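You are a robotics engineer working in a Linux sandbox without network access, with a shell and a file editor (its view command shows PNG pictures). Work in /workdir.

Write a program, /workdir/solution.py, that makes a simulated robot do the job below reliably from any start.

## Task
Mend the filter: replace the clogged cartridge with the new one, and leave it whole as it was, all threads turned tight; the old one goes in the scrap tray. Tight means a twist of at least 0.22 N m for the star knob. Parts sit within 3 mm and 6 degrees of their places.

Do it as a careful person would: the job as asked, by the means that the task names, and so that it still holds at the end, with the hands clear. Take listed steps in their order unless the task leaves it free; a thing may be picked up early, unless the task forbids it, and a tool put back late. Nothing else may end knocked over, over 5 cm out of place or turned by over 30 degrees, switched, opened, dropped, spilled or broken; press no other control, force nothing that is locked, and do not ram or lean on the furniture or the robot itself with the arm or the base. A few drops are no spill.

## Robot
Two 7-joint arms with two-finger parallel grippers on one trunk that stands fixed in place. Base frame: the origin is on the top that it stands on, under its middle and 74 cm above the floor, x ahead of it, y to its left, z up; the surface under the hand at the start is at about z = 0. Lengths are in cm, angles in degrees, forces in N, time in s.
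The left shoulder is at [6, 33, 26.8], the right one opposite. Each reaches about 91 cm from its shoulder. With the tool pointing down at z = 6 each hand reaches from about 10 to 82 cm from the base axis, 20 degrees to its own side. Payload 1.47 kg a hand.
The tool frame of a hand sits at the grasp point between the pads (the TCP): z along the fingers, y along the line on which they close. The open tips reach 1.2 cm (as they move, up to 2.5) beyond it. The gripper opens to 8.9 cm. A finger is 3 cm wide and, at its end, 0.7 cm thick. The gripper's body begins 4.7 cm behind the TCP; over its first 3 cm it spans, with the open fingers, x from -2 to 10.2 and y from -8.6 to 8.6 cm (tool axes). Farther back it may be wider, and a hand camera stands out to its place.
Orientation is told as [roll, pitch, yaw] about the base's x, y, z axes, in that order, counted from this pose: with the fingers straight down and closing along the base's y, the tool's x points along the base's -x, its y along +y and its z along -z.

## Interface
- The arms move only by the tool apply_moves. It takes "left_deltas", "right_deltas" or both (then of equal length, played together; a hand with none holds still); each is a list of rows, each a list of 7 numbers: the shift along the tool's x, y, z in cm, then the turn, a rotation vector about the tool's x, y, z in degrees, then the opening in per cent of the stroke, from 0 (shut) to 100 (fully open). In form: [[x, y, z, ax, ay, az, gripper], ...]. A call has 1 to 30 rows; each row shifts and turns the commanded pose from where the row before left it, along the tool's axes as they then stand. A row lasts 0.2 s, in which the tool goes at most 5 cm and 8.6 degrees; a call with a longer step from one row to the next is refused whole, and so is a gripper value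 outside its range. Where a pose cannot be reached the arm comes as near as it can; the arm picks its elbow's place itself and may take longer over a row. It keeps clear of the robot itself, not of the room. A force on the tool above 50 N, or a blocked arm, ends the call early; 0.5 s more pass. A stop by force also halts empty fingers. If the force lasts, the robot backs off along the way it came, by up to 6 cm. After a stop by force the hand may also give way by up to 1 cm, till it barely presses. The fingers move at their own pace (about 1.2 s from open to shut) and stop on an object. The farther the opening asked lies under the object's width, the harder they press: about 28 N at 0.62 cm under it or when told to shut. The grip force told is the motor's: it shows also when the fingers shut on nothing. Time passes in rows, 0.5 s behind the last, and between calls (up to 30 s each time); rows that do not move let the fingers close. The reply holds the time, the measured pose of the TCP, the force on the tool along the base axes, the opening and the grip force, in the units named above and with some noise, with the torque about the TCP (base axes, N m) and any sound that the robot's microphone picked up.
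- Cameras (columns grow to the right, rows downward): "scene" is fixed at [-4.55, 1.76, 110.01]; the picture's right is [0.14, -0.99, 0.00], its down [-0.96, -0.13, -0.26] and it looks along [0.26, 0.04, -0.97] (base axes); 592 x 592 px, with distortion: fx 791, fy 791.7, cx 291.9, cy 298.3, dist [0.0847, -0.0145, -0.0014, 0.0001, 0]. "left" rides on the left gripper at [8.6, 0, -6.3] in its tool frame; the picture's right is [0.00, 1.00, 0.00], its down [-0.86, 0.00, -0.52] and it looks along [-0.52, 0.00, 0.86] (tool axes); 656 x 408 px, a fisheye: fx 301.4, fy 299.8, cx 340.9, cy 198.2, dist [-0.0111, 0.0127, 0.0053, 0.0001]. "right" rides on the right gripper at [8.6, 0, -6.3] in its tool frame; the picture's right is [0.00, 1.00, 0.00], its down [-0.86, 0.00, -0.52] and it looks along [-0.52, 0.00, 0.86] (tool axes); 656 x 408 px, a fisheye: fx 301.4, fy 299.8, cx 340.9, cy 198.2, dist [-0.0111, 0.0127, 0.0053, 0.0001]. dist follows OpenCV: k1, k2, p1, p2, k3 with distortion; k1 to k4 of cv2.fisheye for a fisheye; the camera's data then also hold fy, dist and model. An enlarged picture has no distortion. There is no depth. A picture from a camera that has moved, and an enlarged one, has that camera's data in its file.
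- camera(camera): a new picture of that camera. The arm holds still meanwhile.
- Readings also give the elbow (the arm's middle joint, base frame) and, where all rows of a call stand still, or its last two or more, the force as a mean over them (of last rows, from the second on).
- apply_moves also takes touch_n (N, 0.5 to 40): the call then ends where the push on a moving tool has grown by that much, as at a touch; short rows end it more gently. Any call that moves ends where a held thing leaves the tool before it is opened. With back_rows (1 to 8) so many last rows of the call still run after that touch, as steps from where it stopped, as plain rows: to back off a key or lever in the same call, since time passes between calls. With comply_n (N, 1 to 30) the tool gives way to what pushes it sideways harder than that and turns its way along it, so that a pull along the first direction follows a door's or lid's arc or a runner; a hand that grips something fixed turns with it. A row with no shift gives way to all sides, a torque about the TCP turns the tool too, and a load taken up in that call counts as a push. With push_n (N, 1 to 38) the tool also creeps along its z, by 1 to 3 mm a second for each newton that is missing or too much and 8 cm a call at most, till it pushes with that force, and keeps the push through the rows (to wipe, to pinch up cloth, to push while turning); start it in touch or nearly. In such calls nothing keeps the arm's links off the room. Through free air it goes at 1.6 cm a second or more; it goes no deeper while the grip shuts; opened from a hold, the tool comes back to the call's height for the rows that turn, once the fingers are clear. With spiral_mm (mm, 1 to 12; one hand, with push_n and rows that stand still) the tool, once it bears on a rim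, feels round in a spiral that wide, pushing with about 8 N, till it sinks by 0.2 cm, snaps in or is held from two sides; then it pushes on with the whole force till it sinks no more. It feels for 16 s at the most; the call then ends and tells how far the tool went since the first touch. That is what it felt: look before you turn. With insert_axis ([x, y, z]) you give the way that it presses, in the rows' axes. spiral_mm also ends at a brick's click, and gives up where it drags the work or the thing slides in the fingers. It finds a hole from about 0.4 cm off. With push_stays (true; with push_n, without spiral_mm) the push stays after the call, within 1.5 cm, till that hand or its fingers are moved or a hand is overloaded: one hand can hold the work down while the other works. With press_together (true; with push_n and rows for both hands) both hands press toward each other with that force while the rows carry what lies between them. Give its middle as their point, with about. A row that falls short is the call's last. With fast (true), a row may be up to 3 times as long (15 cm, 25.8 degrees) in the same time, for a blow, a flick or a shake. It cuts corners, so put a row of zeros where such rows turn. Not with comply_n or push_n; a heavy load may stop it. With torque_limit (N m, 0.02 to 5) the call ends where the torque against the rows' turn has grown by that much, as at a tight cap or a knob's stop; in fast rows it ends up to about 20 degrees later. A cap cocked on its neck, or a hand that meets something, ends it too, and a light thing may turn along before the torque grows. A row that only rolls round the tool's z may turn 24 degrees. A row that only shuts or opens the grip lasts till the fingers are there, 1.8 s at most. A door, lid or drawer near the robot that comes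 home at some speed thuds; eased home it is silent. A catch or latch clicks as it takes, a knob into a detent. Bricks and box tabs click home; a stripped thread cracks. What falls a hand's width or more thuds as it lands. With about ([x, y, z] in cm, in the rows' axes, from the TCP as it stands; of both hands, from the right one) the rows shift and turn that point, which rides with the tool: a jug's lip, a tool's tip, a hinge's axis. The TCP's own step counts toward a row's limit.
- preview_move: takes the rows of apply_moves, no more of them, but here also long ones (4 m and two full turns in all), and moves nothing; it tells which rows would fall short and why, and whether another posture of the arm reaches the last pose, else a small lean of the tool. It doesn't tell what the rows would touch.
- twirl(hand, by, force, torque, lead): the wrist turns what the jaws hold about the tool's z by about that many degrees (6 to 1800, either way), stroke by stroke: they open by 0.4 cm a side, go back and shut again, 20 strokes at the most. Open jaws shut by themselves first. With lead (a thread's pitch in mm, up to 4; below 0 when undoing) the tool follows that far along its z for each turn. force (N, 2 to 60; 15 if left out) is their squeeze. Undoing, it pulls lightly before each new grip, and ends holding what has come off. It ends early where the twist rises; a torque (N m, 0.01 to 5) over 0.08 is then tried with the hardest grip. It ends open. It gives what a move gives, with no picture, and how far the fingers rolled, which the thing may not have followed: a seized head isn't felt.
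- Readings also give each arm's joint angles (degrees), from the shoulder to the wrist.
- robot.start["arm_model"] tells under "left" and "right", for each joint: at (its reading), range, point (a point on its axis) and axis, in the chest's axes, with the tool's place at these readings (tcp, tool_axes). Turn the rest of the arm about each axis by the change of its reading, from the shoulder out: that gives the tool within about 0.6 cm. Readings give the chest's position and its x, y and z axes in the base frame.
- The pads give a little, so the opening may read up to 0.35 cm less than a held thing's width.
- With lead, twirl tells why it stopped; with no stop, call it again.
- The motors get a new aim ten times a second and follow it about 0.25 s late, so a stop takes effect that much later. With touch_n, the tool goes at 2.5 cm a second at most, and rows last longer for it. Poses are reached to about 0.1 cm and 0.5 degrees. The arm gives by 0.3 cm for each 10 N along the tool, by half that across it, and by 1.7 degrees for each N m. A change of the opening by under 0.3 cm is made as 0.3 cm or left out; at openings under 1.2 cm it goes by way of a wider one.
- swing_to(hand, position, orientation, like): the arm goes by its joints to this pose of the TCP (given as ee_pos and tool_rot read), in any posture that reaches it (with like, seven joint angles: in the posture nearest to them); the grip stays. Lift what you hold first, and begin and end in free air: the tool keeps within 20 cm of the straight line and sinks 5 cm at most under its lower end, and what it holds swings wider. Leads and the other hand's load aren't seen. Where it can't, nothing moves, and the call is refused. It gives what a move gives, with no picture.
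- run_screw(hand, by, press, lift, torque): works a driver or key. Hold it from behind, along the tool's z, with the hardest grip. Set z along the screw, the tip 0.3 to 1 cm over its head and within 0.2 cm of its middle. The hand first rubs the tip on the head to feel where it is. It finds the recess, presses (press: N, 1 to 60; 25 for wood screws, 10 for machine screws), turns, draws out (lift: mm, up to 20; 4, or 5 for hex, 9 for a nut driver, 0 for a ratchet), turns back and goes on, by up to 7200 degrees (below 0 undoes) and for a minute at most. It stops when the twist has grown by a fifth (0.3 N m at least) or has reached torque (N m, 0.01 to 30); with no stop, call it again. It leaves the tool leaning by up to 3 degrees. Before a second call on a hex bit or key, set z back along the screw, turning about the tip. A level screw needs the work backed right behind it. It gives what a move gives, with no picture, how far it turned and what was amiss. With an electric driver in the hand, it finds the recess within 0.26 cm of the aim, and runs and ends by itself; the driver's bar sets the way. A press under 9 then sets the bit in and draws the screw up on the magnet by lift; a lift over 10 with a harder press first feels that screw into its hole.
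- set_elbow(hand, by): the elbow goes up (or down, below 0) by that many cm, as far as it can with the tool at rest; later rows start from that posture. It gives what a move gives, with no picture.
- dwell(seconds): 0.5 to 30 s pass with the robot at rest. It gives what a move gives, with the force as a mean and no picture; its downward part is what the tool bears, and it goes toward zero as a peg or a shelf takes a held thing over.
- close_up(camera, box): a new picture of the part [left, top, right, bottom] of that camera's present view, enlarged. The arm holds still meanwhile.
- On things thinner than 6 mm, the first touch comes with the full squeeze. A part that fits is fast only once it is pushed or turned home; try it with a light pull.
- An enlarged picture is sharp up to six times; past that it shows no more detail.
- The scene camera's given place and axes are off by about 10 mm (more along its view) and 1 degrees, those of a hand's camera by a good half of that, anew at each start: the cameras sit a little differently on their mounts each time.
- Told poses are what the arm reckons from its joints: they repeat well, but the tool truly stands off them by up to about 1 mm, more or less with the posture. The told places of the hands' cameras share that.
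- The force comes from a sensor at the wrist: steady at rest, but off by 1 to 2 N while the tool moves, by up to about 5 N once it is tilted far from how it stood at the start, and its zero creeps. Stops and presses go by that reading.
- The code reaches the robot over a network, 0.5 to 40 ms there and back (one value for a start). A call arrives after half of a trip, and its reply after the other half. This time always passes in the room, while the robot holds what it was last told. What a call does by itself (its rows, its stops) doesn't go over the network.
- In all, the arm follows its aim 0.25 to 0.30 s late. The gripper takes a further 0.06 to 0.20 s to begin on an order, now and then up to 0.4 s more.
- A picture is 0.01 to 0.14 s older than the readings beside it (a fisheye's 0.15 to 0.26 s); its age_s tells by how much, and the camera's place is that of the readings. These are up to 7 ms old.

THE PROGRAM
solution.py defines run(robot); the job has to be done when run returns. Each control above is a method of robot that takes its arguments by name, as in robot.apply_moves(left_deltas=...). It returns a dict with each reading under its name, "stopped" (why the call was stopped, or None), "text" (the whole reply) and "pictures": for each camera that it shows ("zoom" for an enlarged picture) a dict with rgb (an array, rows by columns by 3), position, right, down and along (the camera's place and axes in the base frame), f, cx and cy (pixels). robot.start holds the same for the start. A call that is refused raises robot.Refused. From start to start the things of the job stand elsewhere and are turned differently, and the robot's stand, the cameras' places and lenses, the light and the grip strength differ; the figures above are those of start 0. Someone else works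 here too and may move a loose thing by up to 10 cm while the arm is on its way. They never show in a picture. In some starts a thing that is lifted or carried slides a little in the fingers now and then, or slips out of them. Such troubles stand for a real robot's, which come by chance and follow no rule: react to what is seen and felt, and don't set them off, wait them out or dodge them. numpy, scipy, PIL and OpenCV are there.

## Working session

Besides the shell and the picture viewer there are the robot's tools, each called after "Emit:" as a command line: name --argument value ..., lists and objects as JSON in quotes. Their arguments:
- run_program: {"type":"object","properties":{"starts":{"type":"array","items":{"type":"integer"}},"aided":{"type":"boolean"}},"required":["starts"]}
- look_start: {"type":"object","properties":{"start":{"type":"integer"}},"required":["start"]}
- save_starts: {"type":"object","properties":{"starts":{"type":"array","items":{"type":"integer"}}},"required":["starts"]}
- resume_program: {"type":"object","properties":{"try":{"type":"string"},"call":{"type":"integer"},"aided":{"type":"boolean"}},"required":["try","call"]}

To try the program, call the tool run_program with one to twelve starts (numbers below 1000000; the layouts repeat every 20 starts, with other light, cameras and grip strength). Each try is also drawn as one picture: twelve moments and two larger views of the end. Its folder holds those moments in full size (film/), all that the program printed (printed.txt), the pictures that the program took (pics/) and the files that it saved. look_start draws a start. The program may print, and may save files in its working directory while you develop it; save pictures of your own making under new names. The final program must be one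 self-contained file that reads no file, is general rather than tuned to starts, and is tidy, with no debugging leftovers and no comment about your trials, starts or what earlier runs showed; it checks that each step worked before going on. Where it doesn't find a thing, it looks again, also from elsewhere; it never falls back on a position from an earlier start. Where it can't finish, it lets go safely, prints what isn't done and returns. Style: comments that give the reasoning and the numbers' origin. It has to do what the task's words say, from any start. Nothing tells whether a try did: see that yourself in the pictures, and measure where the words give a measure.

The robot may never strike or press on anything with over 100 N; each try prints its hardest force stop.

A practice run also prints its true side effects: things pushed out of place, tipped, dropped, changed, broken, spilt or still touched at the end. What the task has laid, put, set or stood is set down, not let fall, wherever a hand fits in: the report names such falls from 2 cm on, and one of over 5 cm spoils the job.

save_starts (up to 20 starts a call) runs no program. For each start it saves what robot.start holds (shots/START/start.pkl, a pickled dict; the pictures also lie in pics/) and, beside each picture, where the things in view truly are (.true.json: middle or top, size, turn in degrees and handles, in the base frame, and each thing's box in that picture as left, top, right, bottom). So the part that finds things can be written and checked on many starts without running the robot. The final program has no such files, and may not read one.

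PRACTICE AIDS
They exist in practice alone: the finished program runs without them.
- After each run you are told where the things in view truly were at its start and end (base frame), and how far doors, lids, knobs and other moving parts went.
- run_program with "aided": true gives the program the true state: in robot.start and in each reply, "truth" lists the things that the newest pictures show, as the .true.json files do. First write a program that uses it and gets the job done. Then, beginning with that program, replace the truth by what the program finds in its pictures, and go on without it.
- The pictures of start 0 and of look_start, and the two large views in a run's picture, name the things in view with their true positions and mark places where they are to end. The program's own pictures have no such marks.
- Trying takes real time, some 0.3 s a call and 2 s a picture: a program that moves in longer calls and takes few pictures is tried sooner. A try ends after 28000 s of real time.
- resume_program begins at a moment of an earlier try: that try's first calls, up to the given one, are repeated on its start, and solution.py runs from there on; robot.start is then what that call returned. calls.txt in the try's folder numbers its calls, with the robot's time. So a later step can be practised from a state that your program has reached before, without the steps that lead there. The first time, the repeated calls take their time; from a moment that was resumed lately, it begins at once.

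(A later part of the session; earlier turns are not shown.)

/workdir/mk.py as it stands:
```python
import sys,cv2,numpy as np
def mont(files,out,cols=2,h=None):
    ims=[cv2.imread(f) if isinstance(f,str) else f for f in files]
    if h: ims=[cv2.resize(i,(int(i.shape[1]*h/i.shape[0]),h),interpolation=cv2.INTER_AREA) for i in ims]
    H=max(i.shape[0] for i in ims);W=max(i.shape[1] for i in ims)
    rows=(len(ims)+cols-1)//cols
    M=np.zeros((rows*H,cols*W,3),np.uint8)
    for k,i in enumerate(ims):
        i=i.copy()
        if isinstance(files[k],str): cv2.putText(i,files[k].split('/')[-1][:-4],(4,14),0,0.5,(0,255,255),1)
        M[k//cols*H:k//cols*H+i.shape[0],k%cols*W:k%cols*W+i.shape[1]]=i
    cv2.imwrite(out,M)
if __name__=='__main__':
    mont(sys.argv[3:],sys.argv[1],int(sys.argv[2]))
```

View /workdir/v/a.png

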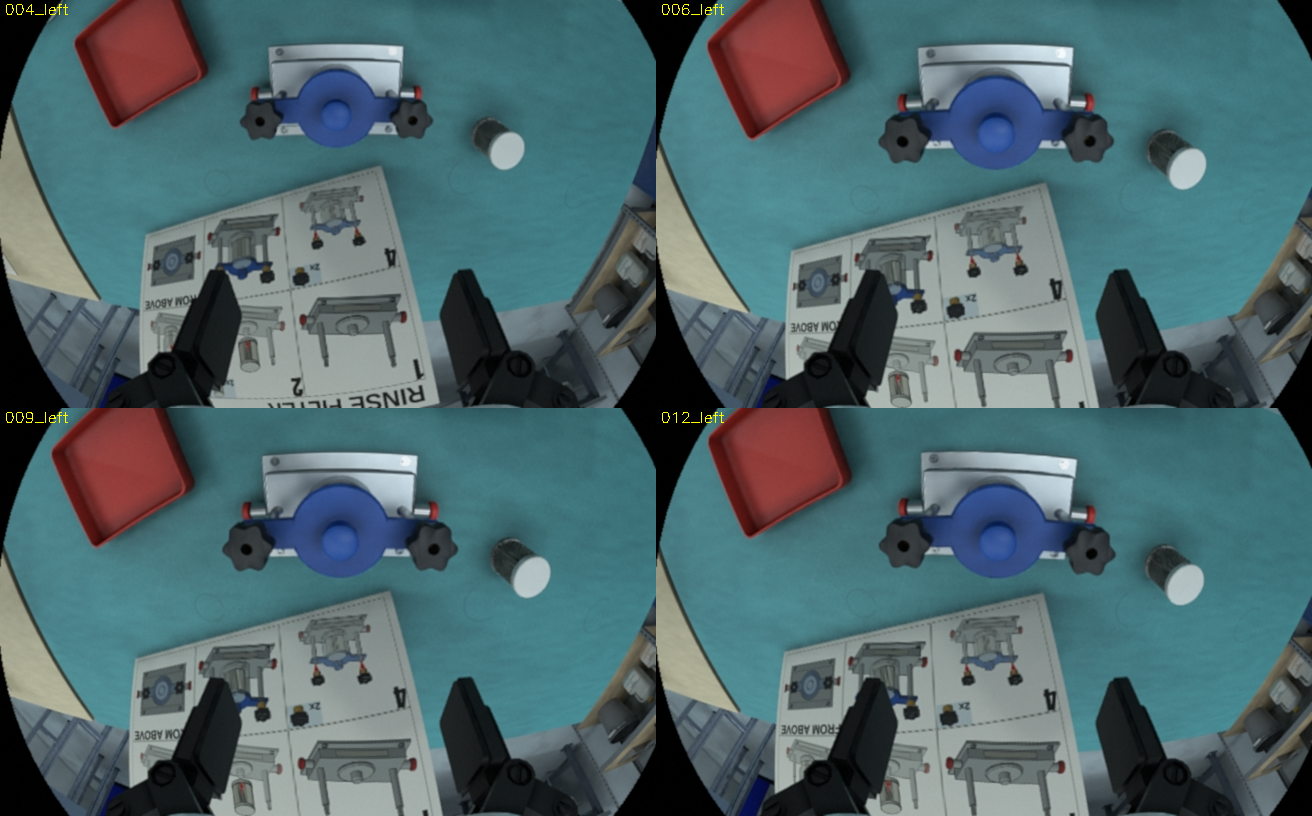

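View /workdir/v/b.png

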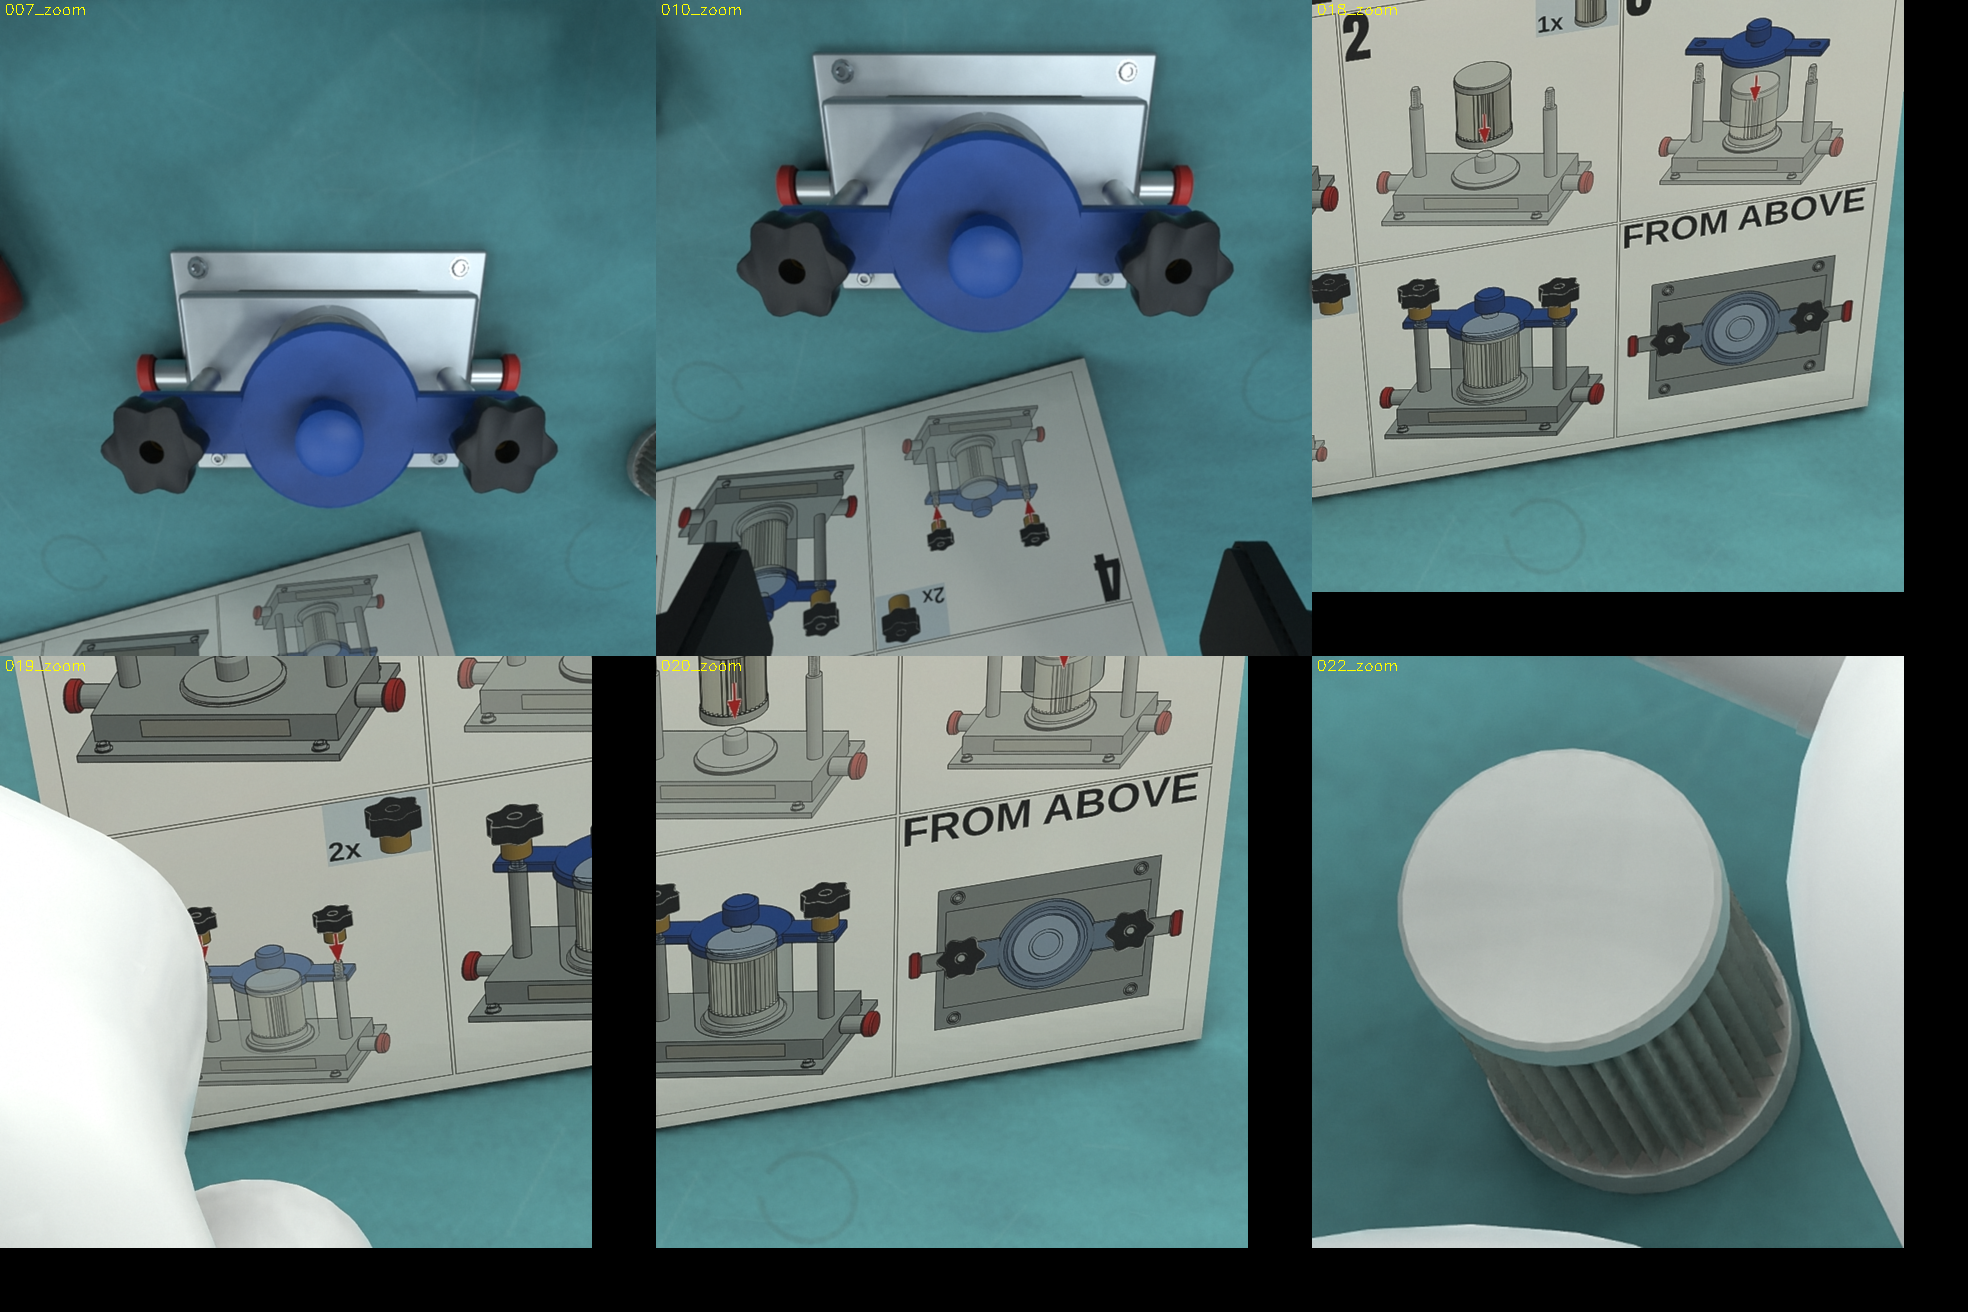

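```bash
cd /workdir; cat > lib0.py <<'E'
import numpy as np, cv2, pickle, time
from scipy.spatial.transform import Rotation as Rot
from scipy.optimize import least_squares
R0=np.diag([-1.,1.,-1.])
def rot_of(rpy): return Rot.from_euler('xyz',rpy,degrees=True).as_matrix()@R0
def rpy_of(R): return Rot.from_matrix(R@R0).as_euler('xyz',degrees=True)
def down(yaw=0,pitch=0,roll=0): return rot_of([roll,pitch,yaw])
class Kin:
    def __init__(s,start,name):
        m=start['arm_model'][name]; s.at=np.array(m['at']); s.rng=np.array(m['range']); s.pt=np.array(m['point'])+start['chest position']
        s.ax=np.array(m['axis']); s.ax/=np.linalg.norm(s.ax,axis=1)[:,None]; s.tcp=np.array(m['tcp'])+start['chest position']; s.R=np.array(m['tool_axes']).T
        s.sh=s.pt[0]
    def fk(s,q,all=False):
        R=np.eye(3);t=np.zeros(3);pts=[]
        Rs=Rot.from_rotvec(s.ax*np.radians(np.array(q)-s.at)[:,None]).as_matrix()
        for Ri,p in zip(Rs,s.pt):
            pts.append(R@p+t)
            t=R@(p-Ri@p)+t; R=R@Ri
        if all: return pts
        return R@s.tcp+t,R@s.R
    def ik(s,p,R):
        best=None
        az=np.degrees(np.arctan2(*(p-s.sh)[1::-1]))*s.ax[0][2]
        q0=np.array([az,0,0,60,0,60,0.])
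        p0,Rq=s.fk(q0)
        a=np.degrees(np.arctan2((Rq.T@R)[1,0],(Rq.T@R)[0,0]))
        q0[6]=a
        if np.trace(s.fk(q0)[1].T@R)<np.trace(s.fk(q0*[1,1,1,1,1,1,-1])[1].T@R): q0[6]=-a
        def res(q):
            pp,RR=s.fk(q)
            return np.r_[pp-p,np.degrees(Rot.from_matrix(RR.T@R).as_rotvec()),q[2]*0.01]
        r=least_squares(res,np.clip(q0,s.rng[:,0]+2,s.rng[:,1]-2),bounds=(s.rng[:,0]+1,s.rng[:,1]-1))
        return r.x,np.abs(r.fun[:6]).max()
class Arm:
    def __init__(s,robot,name,S):
        s.r=robot; s.n=name; s.S=S
        st=robot.start if 'arm_model' in robot.start else pickle.load(open('/workdir/shots/0/start.pkl','rb'))
        s.k=Kin(st,name)
        s.sync(); s.g=min(100,S['last'][name+'_finger_gap']/8.88*100)
        if S['last'][name+'_grasp_force']>3: s.g=0
    def sync(s):
        s.p=np.array(s.S['last'][s.n+'_ee_pos'],float); s.R=rot_of(s.S['last'][s.n+'_tool_rot'])
    def rows(s,p,R,g,step=4.5,ang=8):
        n=max(1,int(np.ceil(np.linalg.norm(p-s.p)/step)),int(np.ceil(np.degrees(Rot.from_matrix(s.R.T@R).magnitude())/ang)))
        rv=Rot.from_matrix(s.R.T@R).as_rotvec()/n
        out=[];Rc=s.R.copy()
        for i in range(n):
            out.append([*map(float,Rc.T@((p-s.p)/n)),*map(float,np.degrees(rv)),float(g)])
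            Rc=Rc@Rot.from_rotvec(rv).as_matrix()
        return out
    def go(s,p=None,R=None,g=None,step=4.5,still=0,**kw):
        s.sync()
        p=s.p if p is None else np.array(p,float); R=s.R if R is None else R
        if g is not None: s.g=g
        rows=s.rows(p,R,s.g,step)+[[0,0,0,0,0,0,s.g]]*still
        for i in range(0,len(rows),30):
            r=s.r.apply_moves(**{s.n+'_deltas':rows[i:i+30]},**kw); s.S['last']=r
            if r['stopped']: break
        s.sync()
        return r
    def raw(s,rows,**kw):
        r=s.r.apply_moves(**{s.n+'_deltas':rows},**kw); s.S['last']=r; s.sync(); return r
    def grip(s,g):
        s.g=g; return s.raw([[0,0,0,0,0,0,g]]*1)
    def call(s,name,**kw):
        r=getattr(s.r,name)(hand=s.n,**kw); s.S['last']=r; s.sync(); return r
    def swing(s,p,R):
        q,e=s.k.ik(np.array(p,float),R)
        return s.call('swing_to',position=[float(v) for v in p],orientation=[float(v) for v in rpy_of(R)],like=[float(v) for v in q])
def brief(r,h):
    extra=[l for l in r['text'].split('\n') if not l.startswith(('left_','right_','chest','time','left joints','right joints'))]
    return f"t={r['time']} "+' '.join(f"{k[len(h)+1:]}={r[k]}" for k in r if k.startswith(h+'_') and 'elbow' not in k)+f" stopped={r['stopped']} {extra}"
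def save(name,pic):
    cv2.imwrite(name+'.png',pic['rgb'][...,::-1]); pickle.dump(pic,open(name+'.pkl','wb'))
def tr(r,*names):
    return [(t['name'],t.get('centre'),t['yaw'],t.get('tilt')) for t in r.get('truth',[]) if any(n in t['name'] for n in names)]
E
python3 - <<'E'
from lib0 import *
d=pickle.load(open('shots/0/start.pkl','rb'))
for n in ['left','right']:
    k=Kin(d,n)
    print(k.fk(k.at))
    for p,y in [([29,12,20],0),([29,12,20],90),([29,12,20],-90),([29,12,20],180),([24,44.7,5],90),([16.7,23.1,5],90),([59.2,-6,14],90)]:
        q,e=k.ik(np.array(p,float),down(y)); print(n,p,y,q.round(1),round(e,2))
print(Kin(d,'left').fk([-90.6, -104.2, 30.6, 120.9, 65.6, 147.2, 143.0]))
E
cat lib0.py > solution.py; cat >> solution.py <<'E'
def run(robot):
    S={'last':robot.start}
    L=Arm(robot,'left',S); A=Arm(robot,'right',S)
    def P(tag,r,h='right'): print(tag,brief(r,h))
    P('swing',A.swing([29,5.8,25],down(-90)))
    P('go',A.go([29,5.8,18],down(-90),g=60))
    robot.camera(camera='right')
    P('go',A.go([29,5.8,13.7],down(-90),g=60,step=1,still=2))
    robot.camera(camera='right')
    robot.close_up(camera='scene',box=[250,170,350,270])
    P('grip',A.grip(0))
    robot.camera(camera='right')
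    P('open',A.grip(50))
    for i in range(3):
        r=A.call('twirl',by=-360,lead=-1.25,force=30); P('twirl',r)
        r=robot.camera(camera='right'); print(tr(r,'knob'))
E
```

```text
(array([23.33, 69.12, 40.73]), array([[-1.e+00,  1.e-04,  3.e-04],
       [ 1.e-04,  1.e+00,  2.e-04],
       [-3.e-04,  2.e-04, -1.e+00]]))
left [29, 12, 20] 0 [  42.4  -30.     0.   149.5   -0.    60.5 -137.6] 0.0
left [29, 12, 20] 90 [ 42.4 -30.    0.  149.5  -0.   60.5 -47.6] 0.0
left [29, 12, 20] -90 [ 42.4 -30.    0.  149.5  -0.   60.5 132.4] 0.0
left [29, 12, 20] 180 [ 42.4 -30.   -0.  149.5  -0.   60.5  42.4] 0.0
left [24, 44.7, 5] 90 [ -33.1  -31.9   -0.   179.5   -0.    32.4 -123. ] 0.0
left [16.7, 23.1, 5] 90 [  -5.9 -115.    81.2  180.    80.4  115.7  -96.3] 1.48
left [59.2, -6, 14] 90 [ 36.2  42.8   0.   69.9   0.   67.3 -53.7] 0.0
(array([39.07,  2.28, 38.74]), array([[-1.0e+00, -2.6e-03, -1.2e-03],
       [-2.6e-03,  1.0e+00, -5.0e-04],
       [ 1.2e-03, -5.0e-04, -1.0e+00]]))
right [29, 12, 20] 0 [  63.     8.2   -0.   111.7   -0.    60.1 -117. ] 0.0
right [29, 12, 20] 90 [ 63.    8.2  -0.  111.7  -0.   60.1 152.9] 0.0
right [29, 12, 20] -90 [ 63.    8.2   0.  111.7  -0.   60.1 -27. ] 0.0
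right [29, 12, 20] 180 [ 62.9   8.2  -0.  111.7  -0.   60.1  62.9] 0.0
right [24, 44.7, 5] 90 [ 77.   77.8  -0.2  22.9   0.2  76.6 166.9] 6.02
right [16.7, 23.1, 5] 90 [ 79.2  32.2  -0.  103.5  -0.   44.3 169.2] 0.0
right [59.2, -6, 14] 90 [ 26.9  28.9   0.   92.5  -0.   58.6 116.9] 0.0
(array([31.99228644, 11.96936595, 29.85769251]), array([[-9.99999550e-01, -1.19461444e-04, -9.93001696e-04],
       [-1.25459992e-04,  9.99982121e-01,  5.98264015e-03],
       [ 9.92248849e-04,  5.98273144e-03, -9.99981676e-01]]))
```

Emit:
run_program --starts '[0]' --aided true

```text
start 0: the program ran to its end; ended at 125 s after 15 calls; force stops 0; side effects: none; picture: runs/003_start0/film.png
truly, at the start (base frame, cm): cartridge middle [34.2, 32.8, 3.2], turned 28.0 degrees; filter cover middle [29.0, 12.0, 7.7], turned -90.0 degrees; star knob middle [29.0, 18.2, 12.0], turned -90.0 degrees; star knob middle [29.0, 5.8, 12.0], turned -90.0 degrees; clogged cartridge middle [29.0, 12.0, 6.2], turned -90.0 degrees; scrap tray top [21.6, -13.9, 0.4], turned -72.0 degrees; leaflet middle [54.5, 0.7, 13.3], turned -73.0 degrees; scrap tray middle [21.6, -13.9, 1.5], turned -72.0 degrees
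truly, at the end (base frame, cm): cartridge middle [34.2, 32.8, 3.2], turned 28.0 degrees; filter cover middle [29.0, 12.0, 7.7], turned -90.0 degrees; star knob middle [29.0, 18.2, 12.0], turned -90.0 degrees; star knob middle [29.0, 5.8, 12.4], turned -88.0 degrees; clogged cartridge middle [29.0, 12.0, 6.2], turned -90.0 degrees; scrap tray top [21.6, -13.9, 0.4], turned -72.0 degrees; scrap tray middle [21.6, -13.9, 1.5], turned -72.0 degrees; leaflet middle [54.5, 0.7, 13.3], turned -73.0 degrees
swing t=2.8 ee_pos=[29.04, 5.83, 24.97] tool_rot=[0.0, -0.2, -90.2] force=[0.3, 0.0, -0.2] ft_torque=[0.0, 0.05, 0.0] finger_gap=8.88 grasp_force=0.2 joint angles=[55.7, -4.1, 3.6, 117.9, 0.2, 66.4, -30.7] stopped=None []
go t=3.8 ee_pos=[28.94, 5.74, 18.01] tool_rot=[0.0, -0.1, -89.7] force=[-0.2, -0.1, 0.4] ft_torque=[0.02, -0.03, 0.0] finger_gap=5.28 grasp_force=0.0 joint angles=[55.1, -0.4, 4.2, 125.7, 0.0, 54.8, -30.9] stopped=None []
go t=5.7 ee_pos=[29.01, 5.86, 13.73] tool_rot=[-0.1, 0.4, -90.2] force=[0.2, -0.3, 0.4] mean force=[0.23, -0.32, 0.2] ft_torque=[0.04, 0.02, -0.01] finger_gap=5.28 grasp_force=0.0 joint angles=[54.8, 3.3, 4.5, 129.1, 0.0, 47.3, -30.5] stopped=None []
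grip t=7.1 ee_pos=[28.94, 5.87, 13.77] tool_rot=[-0.2, 0.4, -90.1] force=[-1.1, -0.4, 0.5] mean force=[-0.54, -0.45, 0.57] ft_torque=[0.05, 0.01, 0.02] finger_gap=3.36 grasp_force=28.3 joint angles=[54.8, 3.3, 4.6, 129.1, 0.1, 47.4, -30.6] stopped=None []
open t=8.1 ee_pos=[29.04, 5.89, 13.74] tool_rot=[-0.2, 0.4, -90.2] force=[-0.1, -0.2, 0.0] mean force=[-0.37, -0.21, 0.13] ft_torque=[0.03, -0.01, -0.01] finger_gap=4.45 grasp_force=0.1 joint angles=[54.7, 3.4, 4.5, 129.0, 0.1, 47.4, -30.7] stopped=None []
twirl t=46.3 ee_pos=[28.96, 5.81, 13.88] tool_rot=[-0.8, 0.6, -89.8] force=[-0.1, -0.2, 0.3] mean force=[-0.01, -0.14, 0.35] ft_torque=[0.02, -0.01, -0.01] finger_gap=5.04 grasp_force=0.0 joint angles=[43.5, 3.3, 15.6, 129.0, 0.2, 47.7, -31.2] stopped=None ['fingers rolled: -360.0', 'strokes: 4']
[('star knob', [29.0, 18.2, 12.0], -90.0, 0), ('star knob', [29.0, 5.8, 12.1], -90.0, 0)]
twirl t=85.5 ee_pos=[28.97, 5.78, 14.01] tool_rot=[-1.0, 0.4, -89.3] force=[-0.3, -0.1, 0.1] mean force=[-0.26, -0.03, 0.14] ft_torque=[0.0, -0.04, 0.0] finger_gap=5.04 grasp_force=0.0 joint angles=[37.1, 3.4, 22.0, 128.7, -0.3, 48.4, -31.4] stopped=None ['fingers rolled: -360.0', 'strokes: 4']
[('star knob', [29.0, 18.2, 12.0], -90.0, 0), ('star knob', [29.0, 5.8, 12.2], -89.0, 0)]
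twirl t=124.6 ee_pos=[28.97, 5.8, 14.12] tool_rot=[-0.8, 0.1, -88.7] force=[0.5, -0.1, 0.1] mean force=[0.47, -0.13, 0.07] ft_torque=[0.0, 0.07, 0.0] finger_gap=5.04 grasp_force=0.0 joint angles=[33.4, 3.5, 25.9, 128.4, -1.0, 48.8, -31.3] stopped=None ['fingers rolled: -360.0', 'strokes: 4']
[('star knob', [29.0, 18.2, 12.0], -90.0, 0), ('star knob', [29.0, 5.8, 12.4], -88.0, 0)]
```

```bash
cd /workdir; P=runs/003_start0/pics; ls $P; python3 mk.py v/a.png 2 $P/004_right.png $P/006_right.png $P/007_zoom.png $P/009_right.png
cat lib0.py > solution.py; cat >> solution.py <<'E'
def run(robot):
    S={'last':robot.start}
    print(list(robot.start))
    L=Arm(robot,'left',S); A=Arm(robot,'right',S)
    def P(tag,r,h='right'): print(tag,brief(r,h))
    r=A.call('twirl',by=-1800,lead=-1.25,force=30); P('twirl',r)
    r=robot.camera(camera='right'); print(tr(r,'knob'))
    robot.close_up(camera='scene',box=[250,170,350,270])
E
```

```text
000_left.json
000_left.png
000_right.json
000_right.png
000_scene.json
000_scene.png
003_right.json
003_right.png
006_right.json
006_right.png
007_zoom.json
007_zoom.png
009_right.json
009_right.png
013_right.json
013_right.png
016_right.json
016_right.png
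019_right.json
019_right.png[ WARN:0@0.014] global loadsave.cpp:275 findDecoder imread_('runs/003_start0/pics/004_right.png'): can't open/read file: check file path/integrity
Traceback (most recent call last):
  File "/workdir/mk.py", line 14, in <module>
    mont(sys.argv[3:],sys.argv[1],int(sys.argv[2]))
    ~~~~^^^^^^^^^^^^^^^^^^^^^^^^^^^^^^^^^^^^^^^^^^^
  File "/workdir/mk.py", line 5, in mont
    H=max(i.shape[0] for i in ims);W=max(i.shape[1] for i in ims)
  File "/workdir/mk.py", line 5, in <genexpr>
    H=max(i.shape[0] for i in ims);W=max(i.shape[1] for i in ims)
          ^^^^^^^
AttributeError: 'NoneType' object has no attribute 'shape'
```

View /workdir/v/a.png

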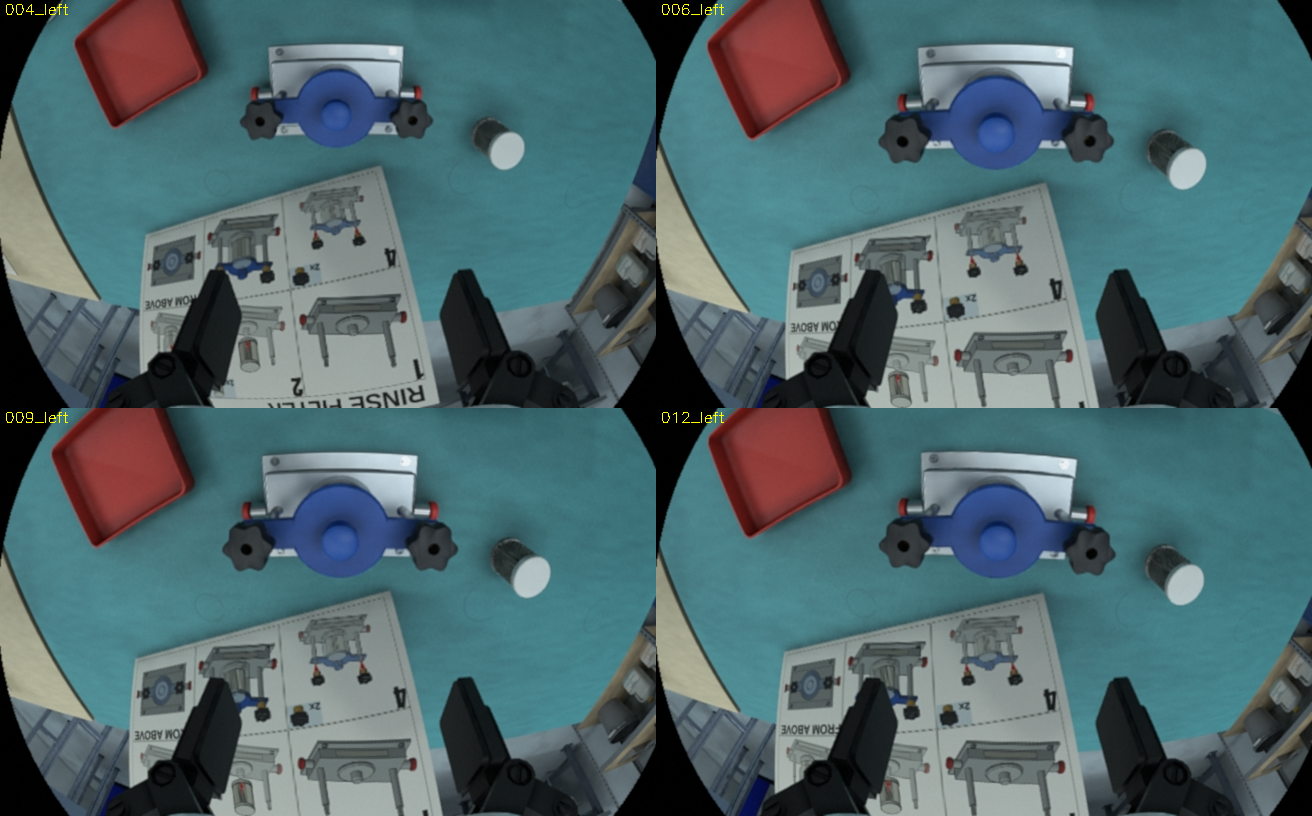

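Emit:
resume_program --try "003_start0" --call 14 --aided true

```text
start 0: the program ran to its end; ended at 195 s after 3 calls; force stops 0; side effects: none; picture: runs/004_start0/film.png
truly, at the start (base frame, cm): cartridge middle [34.2, 32.8, 3.2], turned 28.0 degrees; filter cover middle [29.0, 12.0, 7.7], turned -90.0 degrees; star knob middle [29.0, 18.2, 12.0], turned -90.0 degrees; star knob middle [29.0, 5.8, 12.0], turned -90.0 degrees; clogged cartridge middle [29.0, 12.0, 6.2], turned -90.0 degrees; scrap tray top [21.6, -13.9, 0.4], turned -72.0 degrees; leaflet middle [54.5, 0.7, 13.3], turned -73.0 degrees; scrap tray middle [21.6, -13.9, 1.5], turned -72.0 degrees
truly, at the end (base frame, cm): cartridge middle [34.2, 32.8, 3.2], turned 28.0 degrees; filter cover middle [29.0, 12.0, 7.7], turned -90.0 degrees; star knob middle [29.0, 18.2, 12.0], turned -90.0 degrees; star knob middle [29.0, 5.8, 12.7], turned 33.0 degrees; clogged cartridge middle [29.0, 12.0, 6.2], turned -90.0 degrees; scrap tray top [21.6, -13.9, 0.4], turned -72.0 degrees; scrap tray middle [21.6, -13.9, 1.5], turned -72.0 degrees; leaflet middle [54.5, 0.7, 13.3], turned -73.0 degrees
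['stopped', 'text', 'time', 'left_ee_pos', 'left_tool_rot', 'left_force', 'left_mean force', 'left_ft_torque', 'left_finger_gap', 'left_grasp_force', 'left_joint angles', 'left_elbow', 'right_ee_pos', 'right_tool_rot', 'right_force', 'right_mean force', 'right_ft_torque', 'right_finger_gap', 'right_grasp_force', 'right_joint angles', 'right_elbow', 'chest position', 'chest axes', 'fingers rolled', 'strokes', 'truth', 'pictures', 'arm_model']
twirl t=194.7 ee_pos=[28.93, 5.82, 14.47] tool_rot=[-0.9, 0.8, 31.4] force=[0.4, 0.2, 0.2] mean force=[0.36, 0.23, 0.02] ft_torque=[-0.05, 0.06, -0.01] finger_gap=5.04 grasp_force=0.1 joint angles=[26.0, 4.0, 34.0, 127.3, -3.4, 50.5, -149.3] stopped=None ['fingers rolled: -840.0', 'strokes: 6']
[('star knob', [29.0, 18.2, 12.0], -90.0, 0), ('star knob', [29.0, 5.8, 12.7], 33.0, 0)]
```

```bash
cd /workdir; P=runs/003_start0/pics; python3 mk.py v/a.png 2 $P/003_right.png $P/006_right.png $P/007_zoom.png $P/009_right.png; cat runs/004_start0/calls.txt
cat lib0.py > solution.py; cat >> solution.py <<'E'
def run(robot):
    S={'last':robot.start}
    L=Arm(robot,'left',S); A=Arm(robot,'right',S)
    def P(tag,r,h='right'): print(tag,brief(r,h))
    for i in range(4):
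        r=A.call('twirl',by=-1800,lead=-1.25,force=30); P('twirl',r); print(r['text'].split('\n')[-4:])
        g=r['right_grasp_force']
        r=robot.camera(camera='right'); print(tr(r,'knob'))
        if g>3: break
E
```

```text
1 2.8 s swing_to
2 3.8 s apply_moves
3 3.8 s camera
4 5.7 s apply_moves
5 5.7 s camera
6 5.8 s close_up
7 7.1 s apply_moves
8 7.1 s camera
9 8.1 s apply_moves
10 46.3 s twirl
11 46.3 s camera
12 85.5 s twirl
13 85.5 s camera
14 124.6 s twirl
15 194.7 s twirl
16 194.7 s camera
17 194.7 s close_up
```

View /workdir/v/a.png

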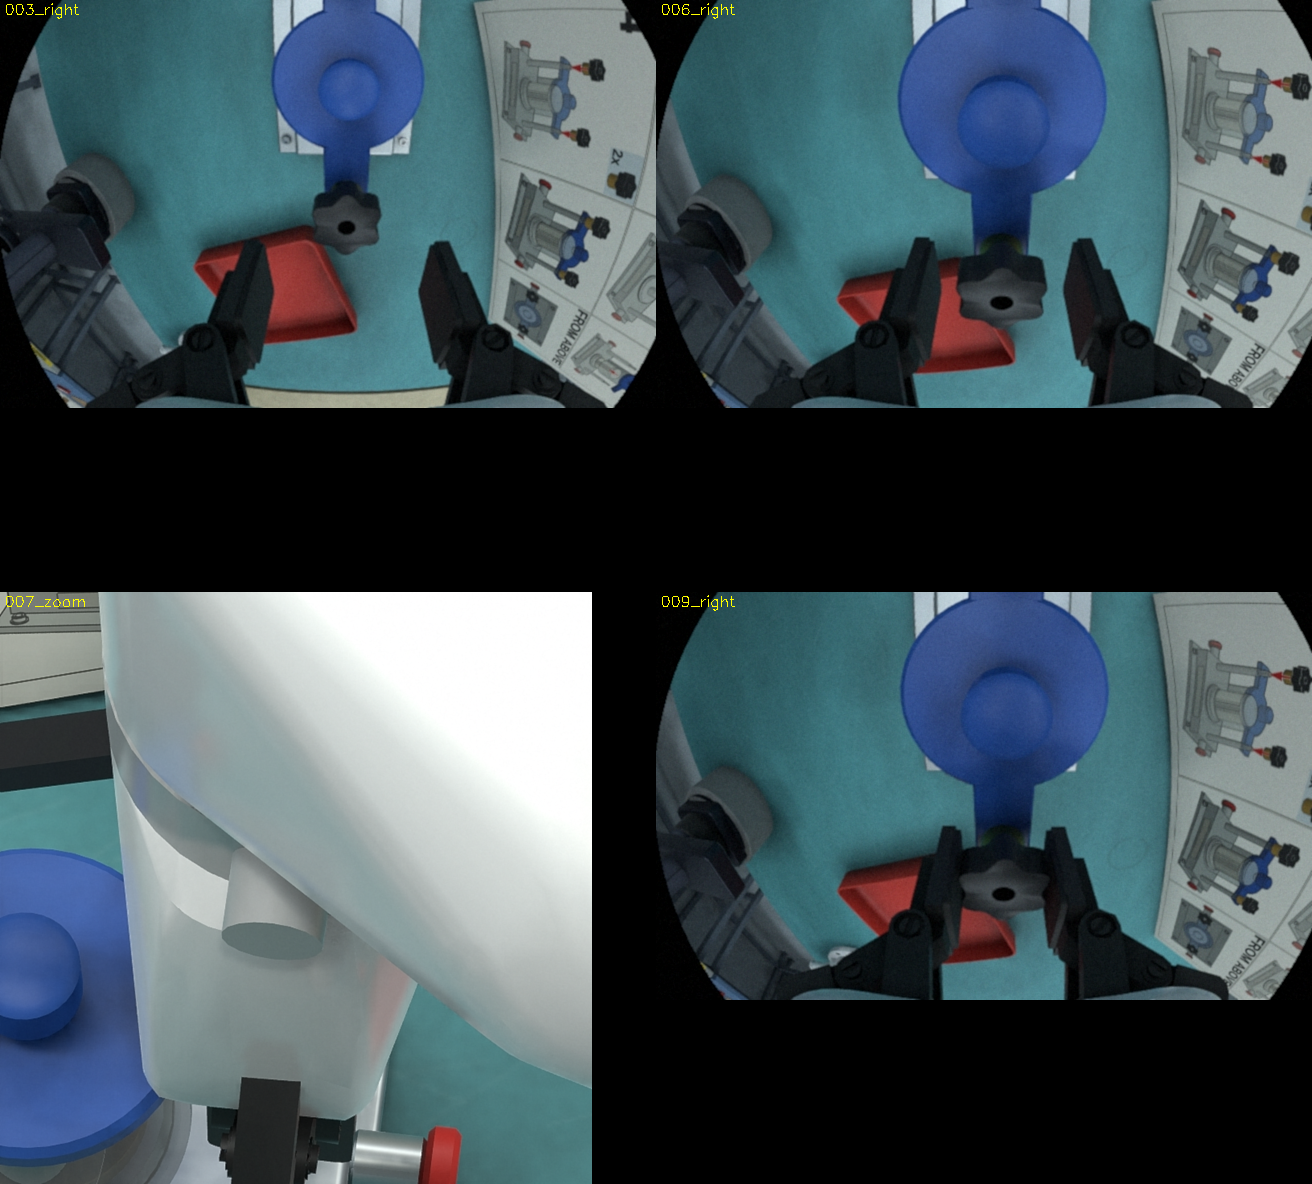

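Emit:
resume_program --try "004_start0" --call 15 --aided true

```text
start 0: the program ran to its end; ended at 227 s after 2 calls; force stops 0; side effects: rinse knob1 is still touched; picture: runs/005_start0/film.png
truly, at the start (base frame, cm): cartridge middle [34.2, 32.8, 3.2], turned 28.0 degrees; filter cover middle [29.0, 12.0, 7.7], turned -90.0 degrees; star knob middle [29.0, 18.2, 12.0], turned -90.0 degrees; star knob middle [29.0, 5.8, 12.0], turned -90.0 degrees; clogged cartridge middle [29.0, 12.0, 6.2], turned -90.0 degrees; scrap tray top [21.6, -13.9, 0.4], turned -72.0 degrees; leaflet middle [54.5, 0.7, 13.3], turned -73.0 degrees; scrap tray middle [21.6, -13.9, 1.5], turned -72.0 degrees
truly, at the end (base frame, cm): cartridge middle [34.2, 32.8, 3.2], turned 28.0 degrees; filter cover middle [29.0, 12.0, 7.7], turned -90.0 degrees; star knob middle [29.0, 18.2, 12.0], turned -90.0 degrees; star knob middle [29.0, 5.8, 13.3], turned 34.0 degrees; clogged cartridge middle [29.0, 12.0, 6.2], turned -90.0 degrees; scrap tray top [21.6, -13.9, 0.4], turned -72.0 degrees; scrap tray middle [21.6, -13.9, 1.5], turned -72.0 degrees; leaflet middle [54.5, 0.7, 13.3], turned -73.0 degrees
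twirl t=227.3 ee_pos=[29.03, 5.85, 15.05] tool_rot=[-0.7, 0.6, 31.7] force=[0.6, -0.2, -0.6] ft_torque=[0.02, 0.08, 0.0] finger_gap=3.36 grasp_force=27.2 joint angles=[24.9, 3.4, 34.9, 127.0, -2.9, 51.2, -150.0] stopped=it has come off its thread and is still held ['fingers rolled: -360.0', 'strokes: 3', 'stopped: it has come off its thread and is still held']
['chest axes: [[1.0, 0.0, 0.0], [0.0, 1.0, 0.0], [0.0, 0.0, 1.0]]', 'fingers rolled: -360.0', 'strokes: 3', 'stopped: it has come off its thread and is still held']
[('star knob', [29.0, 18.2, 12.0], -90.0, 0), ('star knob', [29.0, 5.8, 13.3], 34.0, 2)]
```

```bash
cd /workdir; cat lib0.py > solution.py; cat >> solution.py <<'E'
def run(robot):
    S={'last':robot.start}
    L=Arm(robot,'left',S); A=Arm(robot,'right',S)
    def P(tag,r,h='right'): print(tag,brief(r,h))
    def cam(c='right',*n):
        r=robot.camera(camera=c); print('cam',tr(r,*(n or ['knob'])))
    P('up',A.go(A.p+[0,0,3],step=1)); cam()
    robot.close_up(camera='right',box=[270,200,420,350])
    P('turn',A.go([29,-3,20],down(0))); cam()
    P('over',A.go([36,-6,8],down(0))); 
    P('down',A.go([36,-6,2],step=0.5,touch_n=3)); cam()
    P('open',A.grip(55)); 
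    P('up',A.go([36,-6,10])); cam()
    robot.close_up(camera='right',box=[270,100,420,250])
    P('up',A.go([36,-6,25]))
    # side look with left
    P('L',L.swing([29,36,28],down(-90)),'left')
    P('L',L.go([29,33,16],rot_of([0,-30,-90])),'left'); cam('left')
    robot.close_up(camera='left',box=[240,0,440,200])
    P('L',L.go([29,36,28],down(-90)),'left')
    P('L',L.swing([25,60,35],down(-90)),'left')
    P('k2',A.swing([29,18.2,22],down(-120)))
    P('k2',A.go([29,18.2,13.7],step=1.5,g=55,still=2))
    P('grip',A.grip(0)); P('open',A.grip(50))
    for i in range(6):
        r=A.call('twirl',by=-1800,lead=-1.25,force=30); P('twirl',r)
        if r['right_grasp_force']>3: break
    cam()
E
```

```text
(no output)
```

Emit:
resume_program --try "005_start0" --call 16 --aided true

```text
start 0: the program ran to its end; ended at 433 s after 27 calls; force stops 0; side effects: rinse knob0 is still touched; picture: runs/006_start0/film.png
truly, at the start (base frame, cm): cartridge middle [34.2, 32.8, 3.2], turned 28.0 degrees; filter cover middle [29.0, 12.0, 7.7], turned -90.0 degrees; star knob middle [29.0, 18.2, 12.0], turned -90.0 degrees; star knob middle [29.0, 5.8, 12.0], turned -90.0 degrees; clogged cartridge middle [29.0, 12.0, 6.2], turned -90.0 degrees; scrap tray top [21.6, -13.9, 0.4], turned -72.0 degrees; leaflet middle [54.5, 0.7, 13.3], turned -73.0 degrees; scrap tray middle [21.6, -13.9, 1.5], turned -72.0 degrees
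truly, at the end (base frame, cm): cartridge middle [34.2, 32.8, 3.2], turned 28.0 degrees; filter cover middle [29.0, 12.0, 7.7], turned -90.0 degrees; star knob middle [29.0, 18.1, 13.2], turned -80.0 degrees; star knob middle [36.0, -6.1, 1.5], turned 2.0 degrees; clogged cartridge middle [29.0, 12.0, 6.2], turned -90.0 degrees; scrap tray top [21.6, -13.9, 0.4], turned -72.0 degrees; leaflet middle [54.5, 0.7, 13.3], turned -73.0 degrees; scrap tray middle [21.6, -13.9, 1.5], turned -72.0 degrees
 t=242.5 ee_pos=[28.97, 35.97, 28.04] tool_rot=[0.4, 0.2, -89.8] force=[-0.1, 0.5, 0.1] ft_torque=[-0.07, -0.03, 0.0] finger_gap=8.88 grasp_force=0.0 joint angles=[-9.0, -51.3, 1.2, 148.4, 0.8, 82.4, 81.8] stopped=None []
L t=244.3 ee_pos=[24.94, 60.01, 35.04] tool_rot=[0.2, 0.0, -89.9] force=[-0.1, 0.2, -0.2] ft_torque=[-0.03, 0.0, 0.0] finger_gap=8.88 grasp_force=0.1 joint angles=[-53.6, -28.7, -1.0, 123.8, -0.4, 84.7, 35.6] stopped=None []
k2 t=248.0 ee_pos=[28.97, 18.22, 22.0] tool_rot=[-0.1, 0.0, -120.0] force=[0.9, -0.1, 0.1] ft_torque=[0.0, 0.14, 0.0] finger_gap=4.83 grasp_force=0.1 joint angles=[63.2, 17.9, 3.1, 95.5, -0.9, 66.7, 6.4] stopped=None []
k2 t=250.2 ee_pos=[29.0, 18.16, 13.73] tool_rot=[-0.1, 0.0, -119.9] force=[0.5, 0.3, -0.3] mean force=[0.45, 0.22, -0.51] ft_torque=[-0.06, 0.06, 0.0] finger_gap=4.83 grasp_force=0.1 joint angles=[62.6, 22.5, 3.5, 102.9, -1.5, 54.7, 6.7] stopped=None []
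grip t=251.7 ee_pos=[28.95, 18.19, 13.78] tool_rot=[-0.2, 0.0, -119.8] force=[-2.3, -0.7, 0.7] mean force=[-0.83, -0.1, 0.12] ft_torque=[-0.02, 0.03, -0.01] finger_gap=3.36 grasp_force=27.6 joint angles=[62.6, 22.5, 3.6, 102.8, -1.4, 54.7, 6.6] stopped=None []
open t=253.3 ee_pos=[29.03, 18.22, 13.76] tool_rot=[-0.2, 0.0, -119.8] force=[0.3, 0.0, -0.2] mean force=[-0.66, -0.37, 0.05] ft_torque=[0.0, 0.04, 0.0] finger_gap=4.45 grasp_force=0.0 joint angles=[62.6, 22.6, 3.6, 102.7, -1.4, 54.7, 6.5] stopped=None []
twirl t=322.1 ee_pos=[28.95, 18.25, 14.16] tool_rot=[0.2, 0.3, 69.7] force=[0.3, -0.2, -0.1] mean force=[0.39, -0.15, -0.18] ft_torque=[0.02, 0.05, -0.01] finger_gap=5.04 grasp_force=0.0 joint angles=[23.8, 32.2, 50.3, 100.8, -27.8, 60.7, -165.8] stopped=None ['fingers rolled: -910.0', 'strokes: 6']
twirl t=386.1 ee_pos=[28.89, 18.22, 14.47] tool_rot=[-0.8, 0.4, 69.7] force=[0.9, -0.1, -0.2] mean force=[0.85, -0.16, -0.19] ft_torque=[0.01, 0.12, 0.01] finger_gap=5.04 grasp_force=0.0 joint angles=[21.5, 33.8, 54.2, 100.3, -31.5, 62.6, -163.2] stopped=None ['fingers rolled: -720.0', 'strokes: 5']
twirl t=433.4 ee_pos=[28.94, 18.18, 15.18] tool_rot=[-0.2, -0.4, 70.2] force=[1.1, 0.2, -0.5] ft_torque=[-0.04, 0.14, 0.01] finger_gap=3.36 grasp_force=28.3 joint angles=[19.7, 33.3, 55.9, 100.9, -31.1, 62.3, -164.0] stopped=it has come off its thread and is still held ['fingers rolled: -540.0', 'strokes: 4', 'stopped: it has come off its thread and is still held']
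cam [('star knob', [29.0, 18.1, 13.2], -80.0, 0), ('star knob', [36.0, -6.1, 1.5], 2.0, 0)]
```

```bash
cd /workdir; head -14 runs/006_start0/printed.txt | cut -c1-400; P=runs/006_start0/pics; ls $P/*.png; tail -5 runs/006_start0/calls.txt; python3 mk.py v/a.png 3 $(ls $P/*.png | grep -v /000_ | tail -9)
```

```text
up t=228.4 ee_pos=[29.05, 5.89, 18.02] tool_rot=[-0.7, 0.7, 31.7] force=[0.7, 0.1, -0.8] ft_torque=[-0.02, 0.1, 0.0] finger_gap=3.36 grasp_force=27.9 joint angles=[24.7, 0.5, 34.9, 124.4, -0.7, 56.1, -151.7] stopped=None []
cam [('star knob', [29.0, 18.2, 12.0], -90.0, 0), ('star knob', [29.0, 5.8, 16.3], 34.0, 2)]
turn t=229.8 ee_pos=[28.97, -3.0, 20.04] tool_rot=[0.1, 0.0, 0.1] force=[0.8, 0.2, -1.1] ft_torque=[-0.04, 0.11, 0.0] finger_gap=3.36 grasp_force=27.4 joint angles=[21.2, -18.3, 29.4, 137.9, 10.5, 58.5, -136.2] stopped=None []
cam [('star knob', [29.0, 18.2, 12.0], -90.0, 0), ('star knob', [28.9, -3.0, 18.3], 2.0, 1)]
over t=231.2 ee_pos=[36.04, -5.93, 7.98] tool_rot=[0.1, 0.0, 0.2] force=[0.7, 0.0, -0.8] ft_torque=[-0.02, 0.1, 0.0] finger_gap=3.36 grasp_force=27.6 joint angles=[15.4, 2.6, 26.5, 141.7, -1.9, 35.9, -136.8] stopped=None []
down t=233.9 ee_pos=[35.95, -6.1, 3.27] tool_rot=[0.1, 0.0, 0.2] force=[0.3, 0.0, 0.8] ft_torque=[0.01, 0.11, 0.0] finger_gap=3.36 grasp_force=27.9 joint angles=[16.3, 10.6, 24.5, 143.0, -9.3, 27.6, -131.5] stopped=stopped in row 11 (right hand): the force on the tool changed by as much as was asked; the commanded pose now lies on the row's line, as far along as the tool got ["stopped in row 11 (r
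cam [('star knob', [29.0, 18.2, 12.0], -90.0, 0), ('star knob', [35.9, -6.1, 1.5], 2.0, 1)]
open t=235.1 ee_pos=[36.07, -6.08, 3.26] tool_rot=[0.1, 0.0, 0.2] force=[0.6, -0.1, -0.3] mean force=[0.53, -0.1, -0.12] ft_torque=[0.01, 0.08, 0.01] finger_gap=4.83 grasp_force=0.1 joint angles=[16.3, 10.8, 24.5, 142.8, -9.4, 27.7, -131.5] stopped=None []
up t=236.1 ee_pos=[35.96, -5.98, 10.06] tool_rot=[0.2, -0.1, 0.2] force=[0.4, 0.1, 0.1] ft_torque=[-0.03, 0.06, -0.01] finger_gap=4.83 grasp_force=0.0 joint angles=[14.6, -0.9, 27.4, 141.2, 0.7, 39.4, -138.8] stopped=None []
cam [('star knob', [29.0, 18.2, 12.0], -90.0, 0), ('star knob', [36.0, -6.1, 1.5], 2.0, 0)]
up t=237.4 ee_pos=[36.04, -5.93, 24.97] tool_rot=[0.2, -0.1, 0.2] force=[0.4, 0.3, 0.2] ft_torque=[-0.04, 0.06, -0.01] finger_gap=4.83 grasp_force=0.0 joint angles=[15.6, -14.8, 24.2, 127.4, 6.6, 66.1, -143.8] stopped=None []
L t=239.8 ee_pos=[29.03, 35.99, 27.97] tool_rot=[0.0, 0.0, -90.3] force=[-0.1, 0.4, -0.1] ft_torque=[-0.06, -0.01, 0.0] finger_gap=8.88 grasp_force=0.1 joint angles=[-8.7, -50.7, 0.9, 148.2, 0.7, 82.5, 81.5] stopped=None []
L t=241.1 ee_pos=[28.92, 33.0, 16.03] tool_rot=[-0.3, -30.1, -89.7] force=[0.2, 0.8, -0.4] ft_torque=[-0.13, 0.04, -0.01] finger_gap=8.88 grasp_force=0.1 joint angles=[-5.5, -39.6, -19.9, 163.5, 17.0, 66.2, 61.9] stopped=None []
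cam [('star knob', [29.0, 18.2, 12.0], -90.0, 0), ('star knob', [36.0, -6.1, 1.5], 2.0, 0)]
runs/006_start0/pics/026_right.png
runs/006_start0/pics/027_zoom.png
runs/006_start0/pics/029_right.png
runs/006_start0/pics/032_right.png
runs/006_start0/pics/035_right.png
runs/006_start0/pics/036_zoom.png
runs/006_start0/pics/041_left.png
runs/006_start0/pics/042_zoom.png
runs/006_start0/pics/056_right.png
39 253.3 s apply_moves
40 322.1 s twirl
41 386.1 s twirl
42 433.4 s twirl
43 433.4 s camera
```

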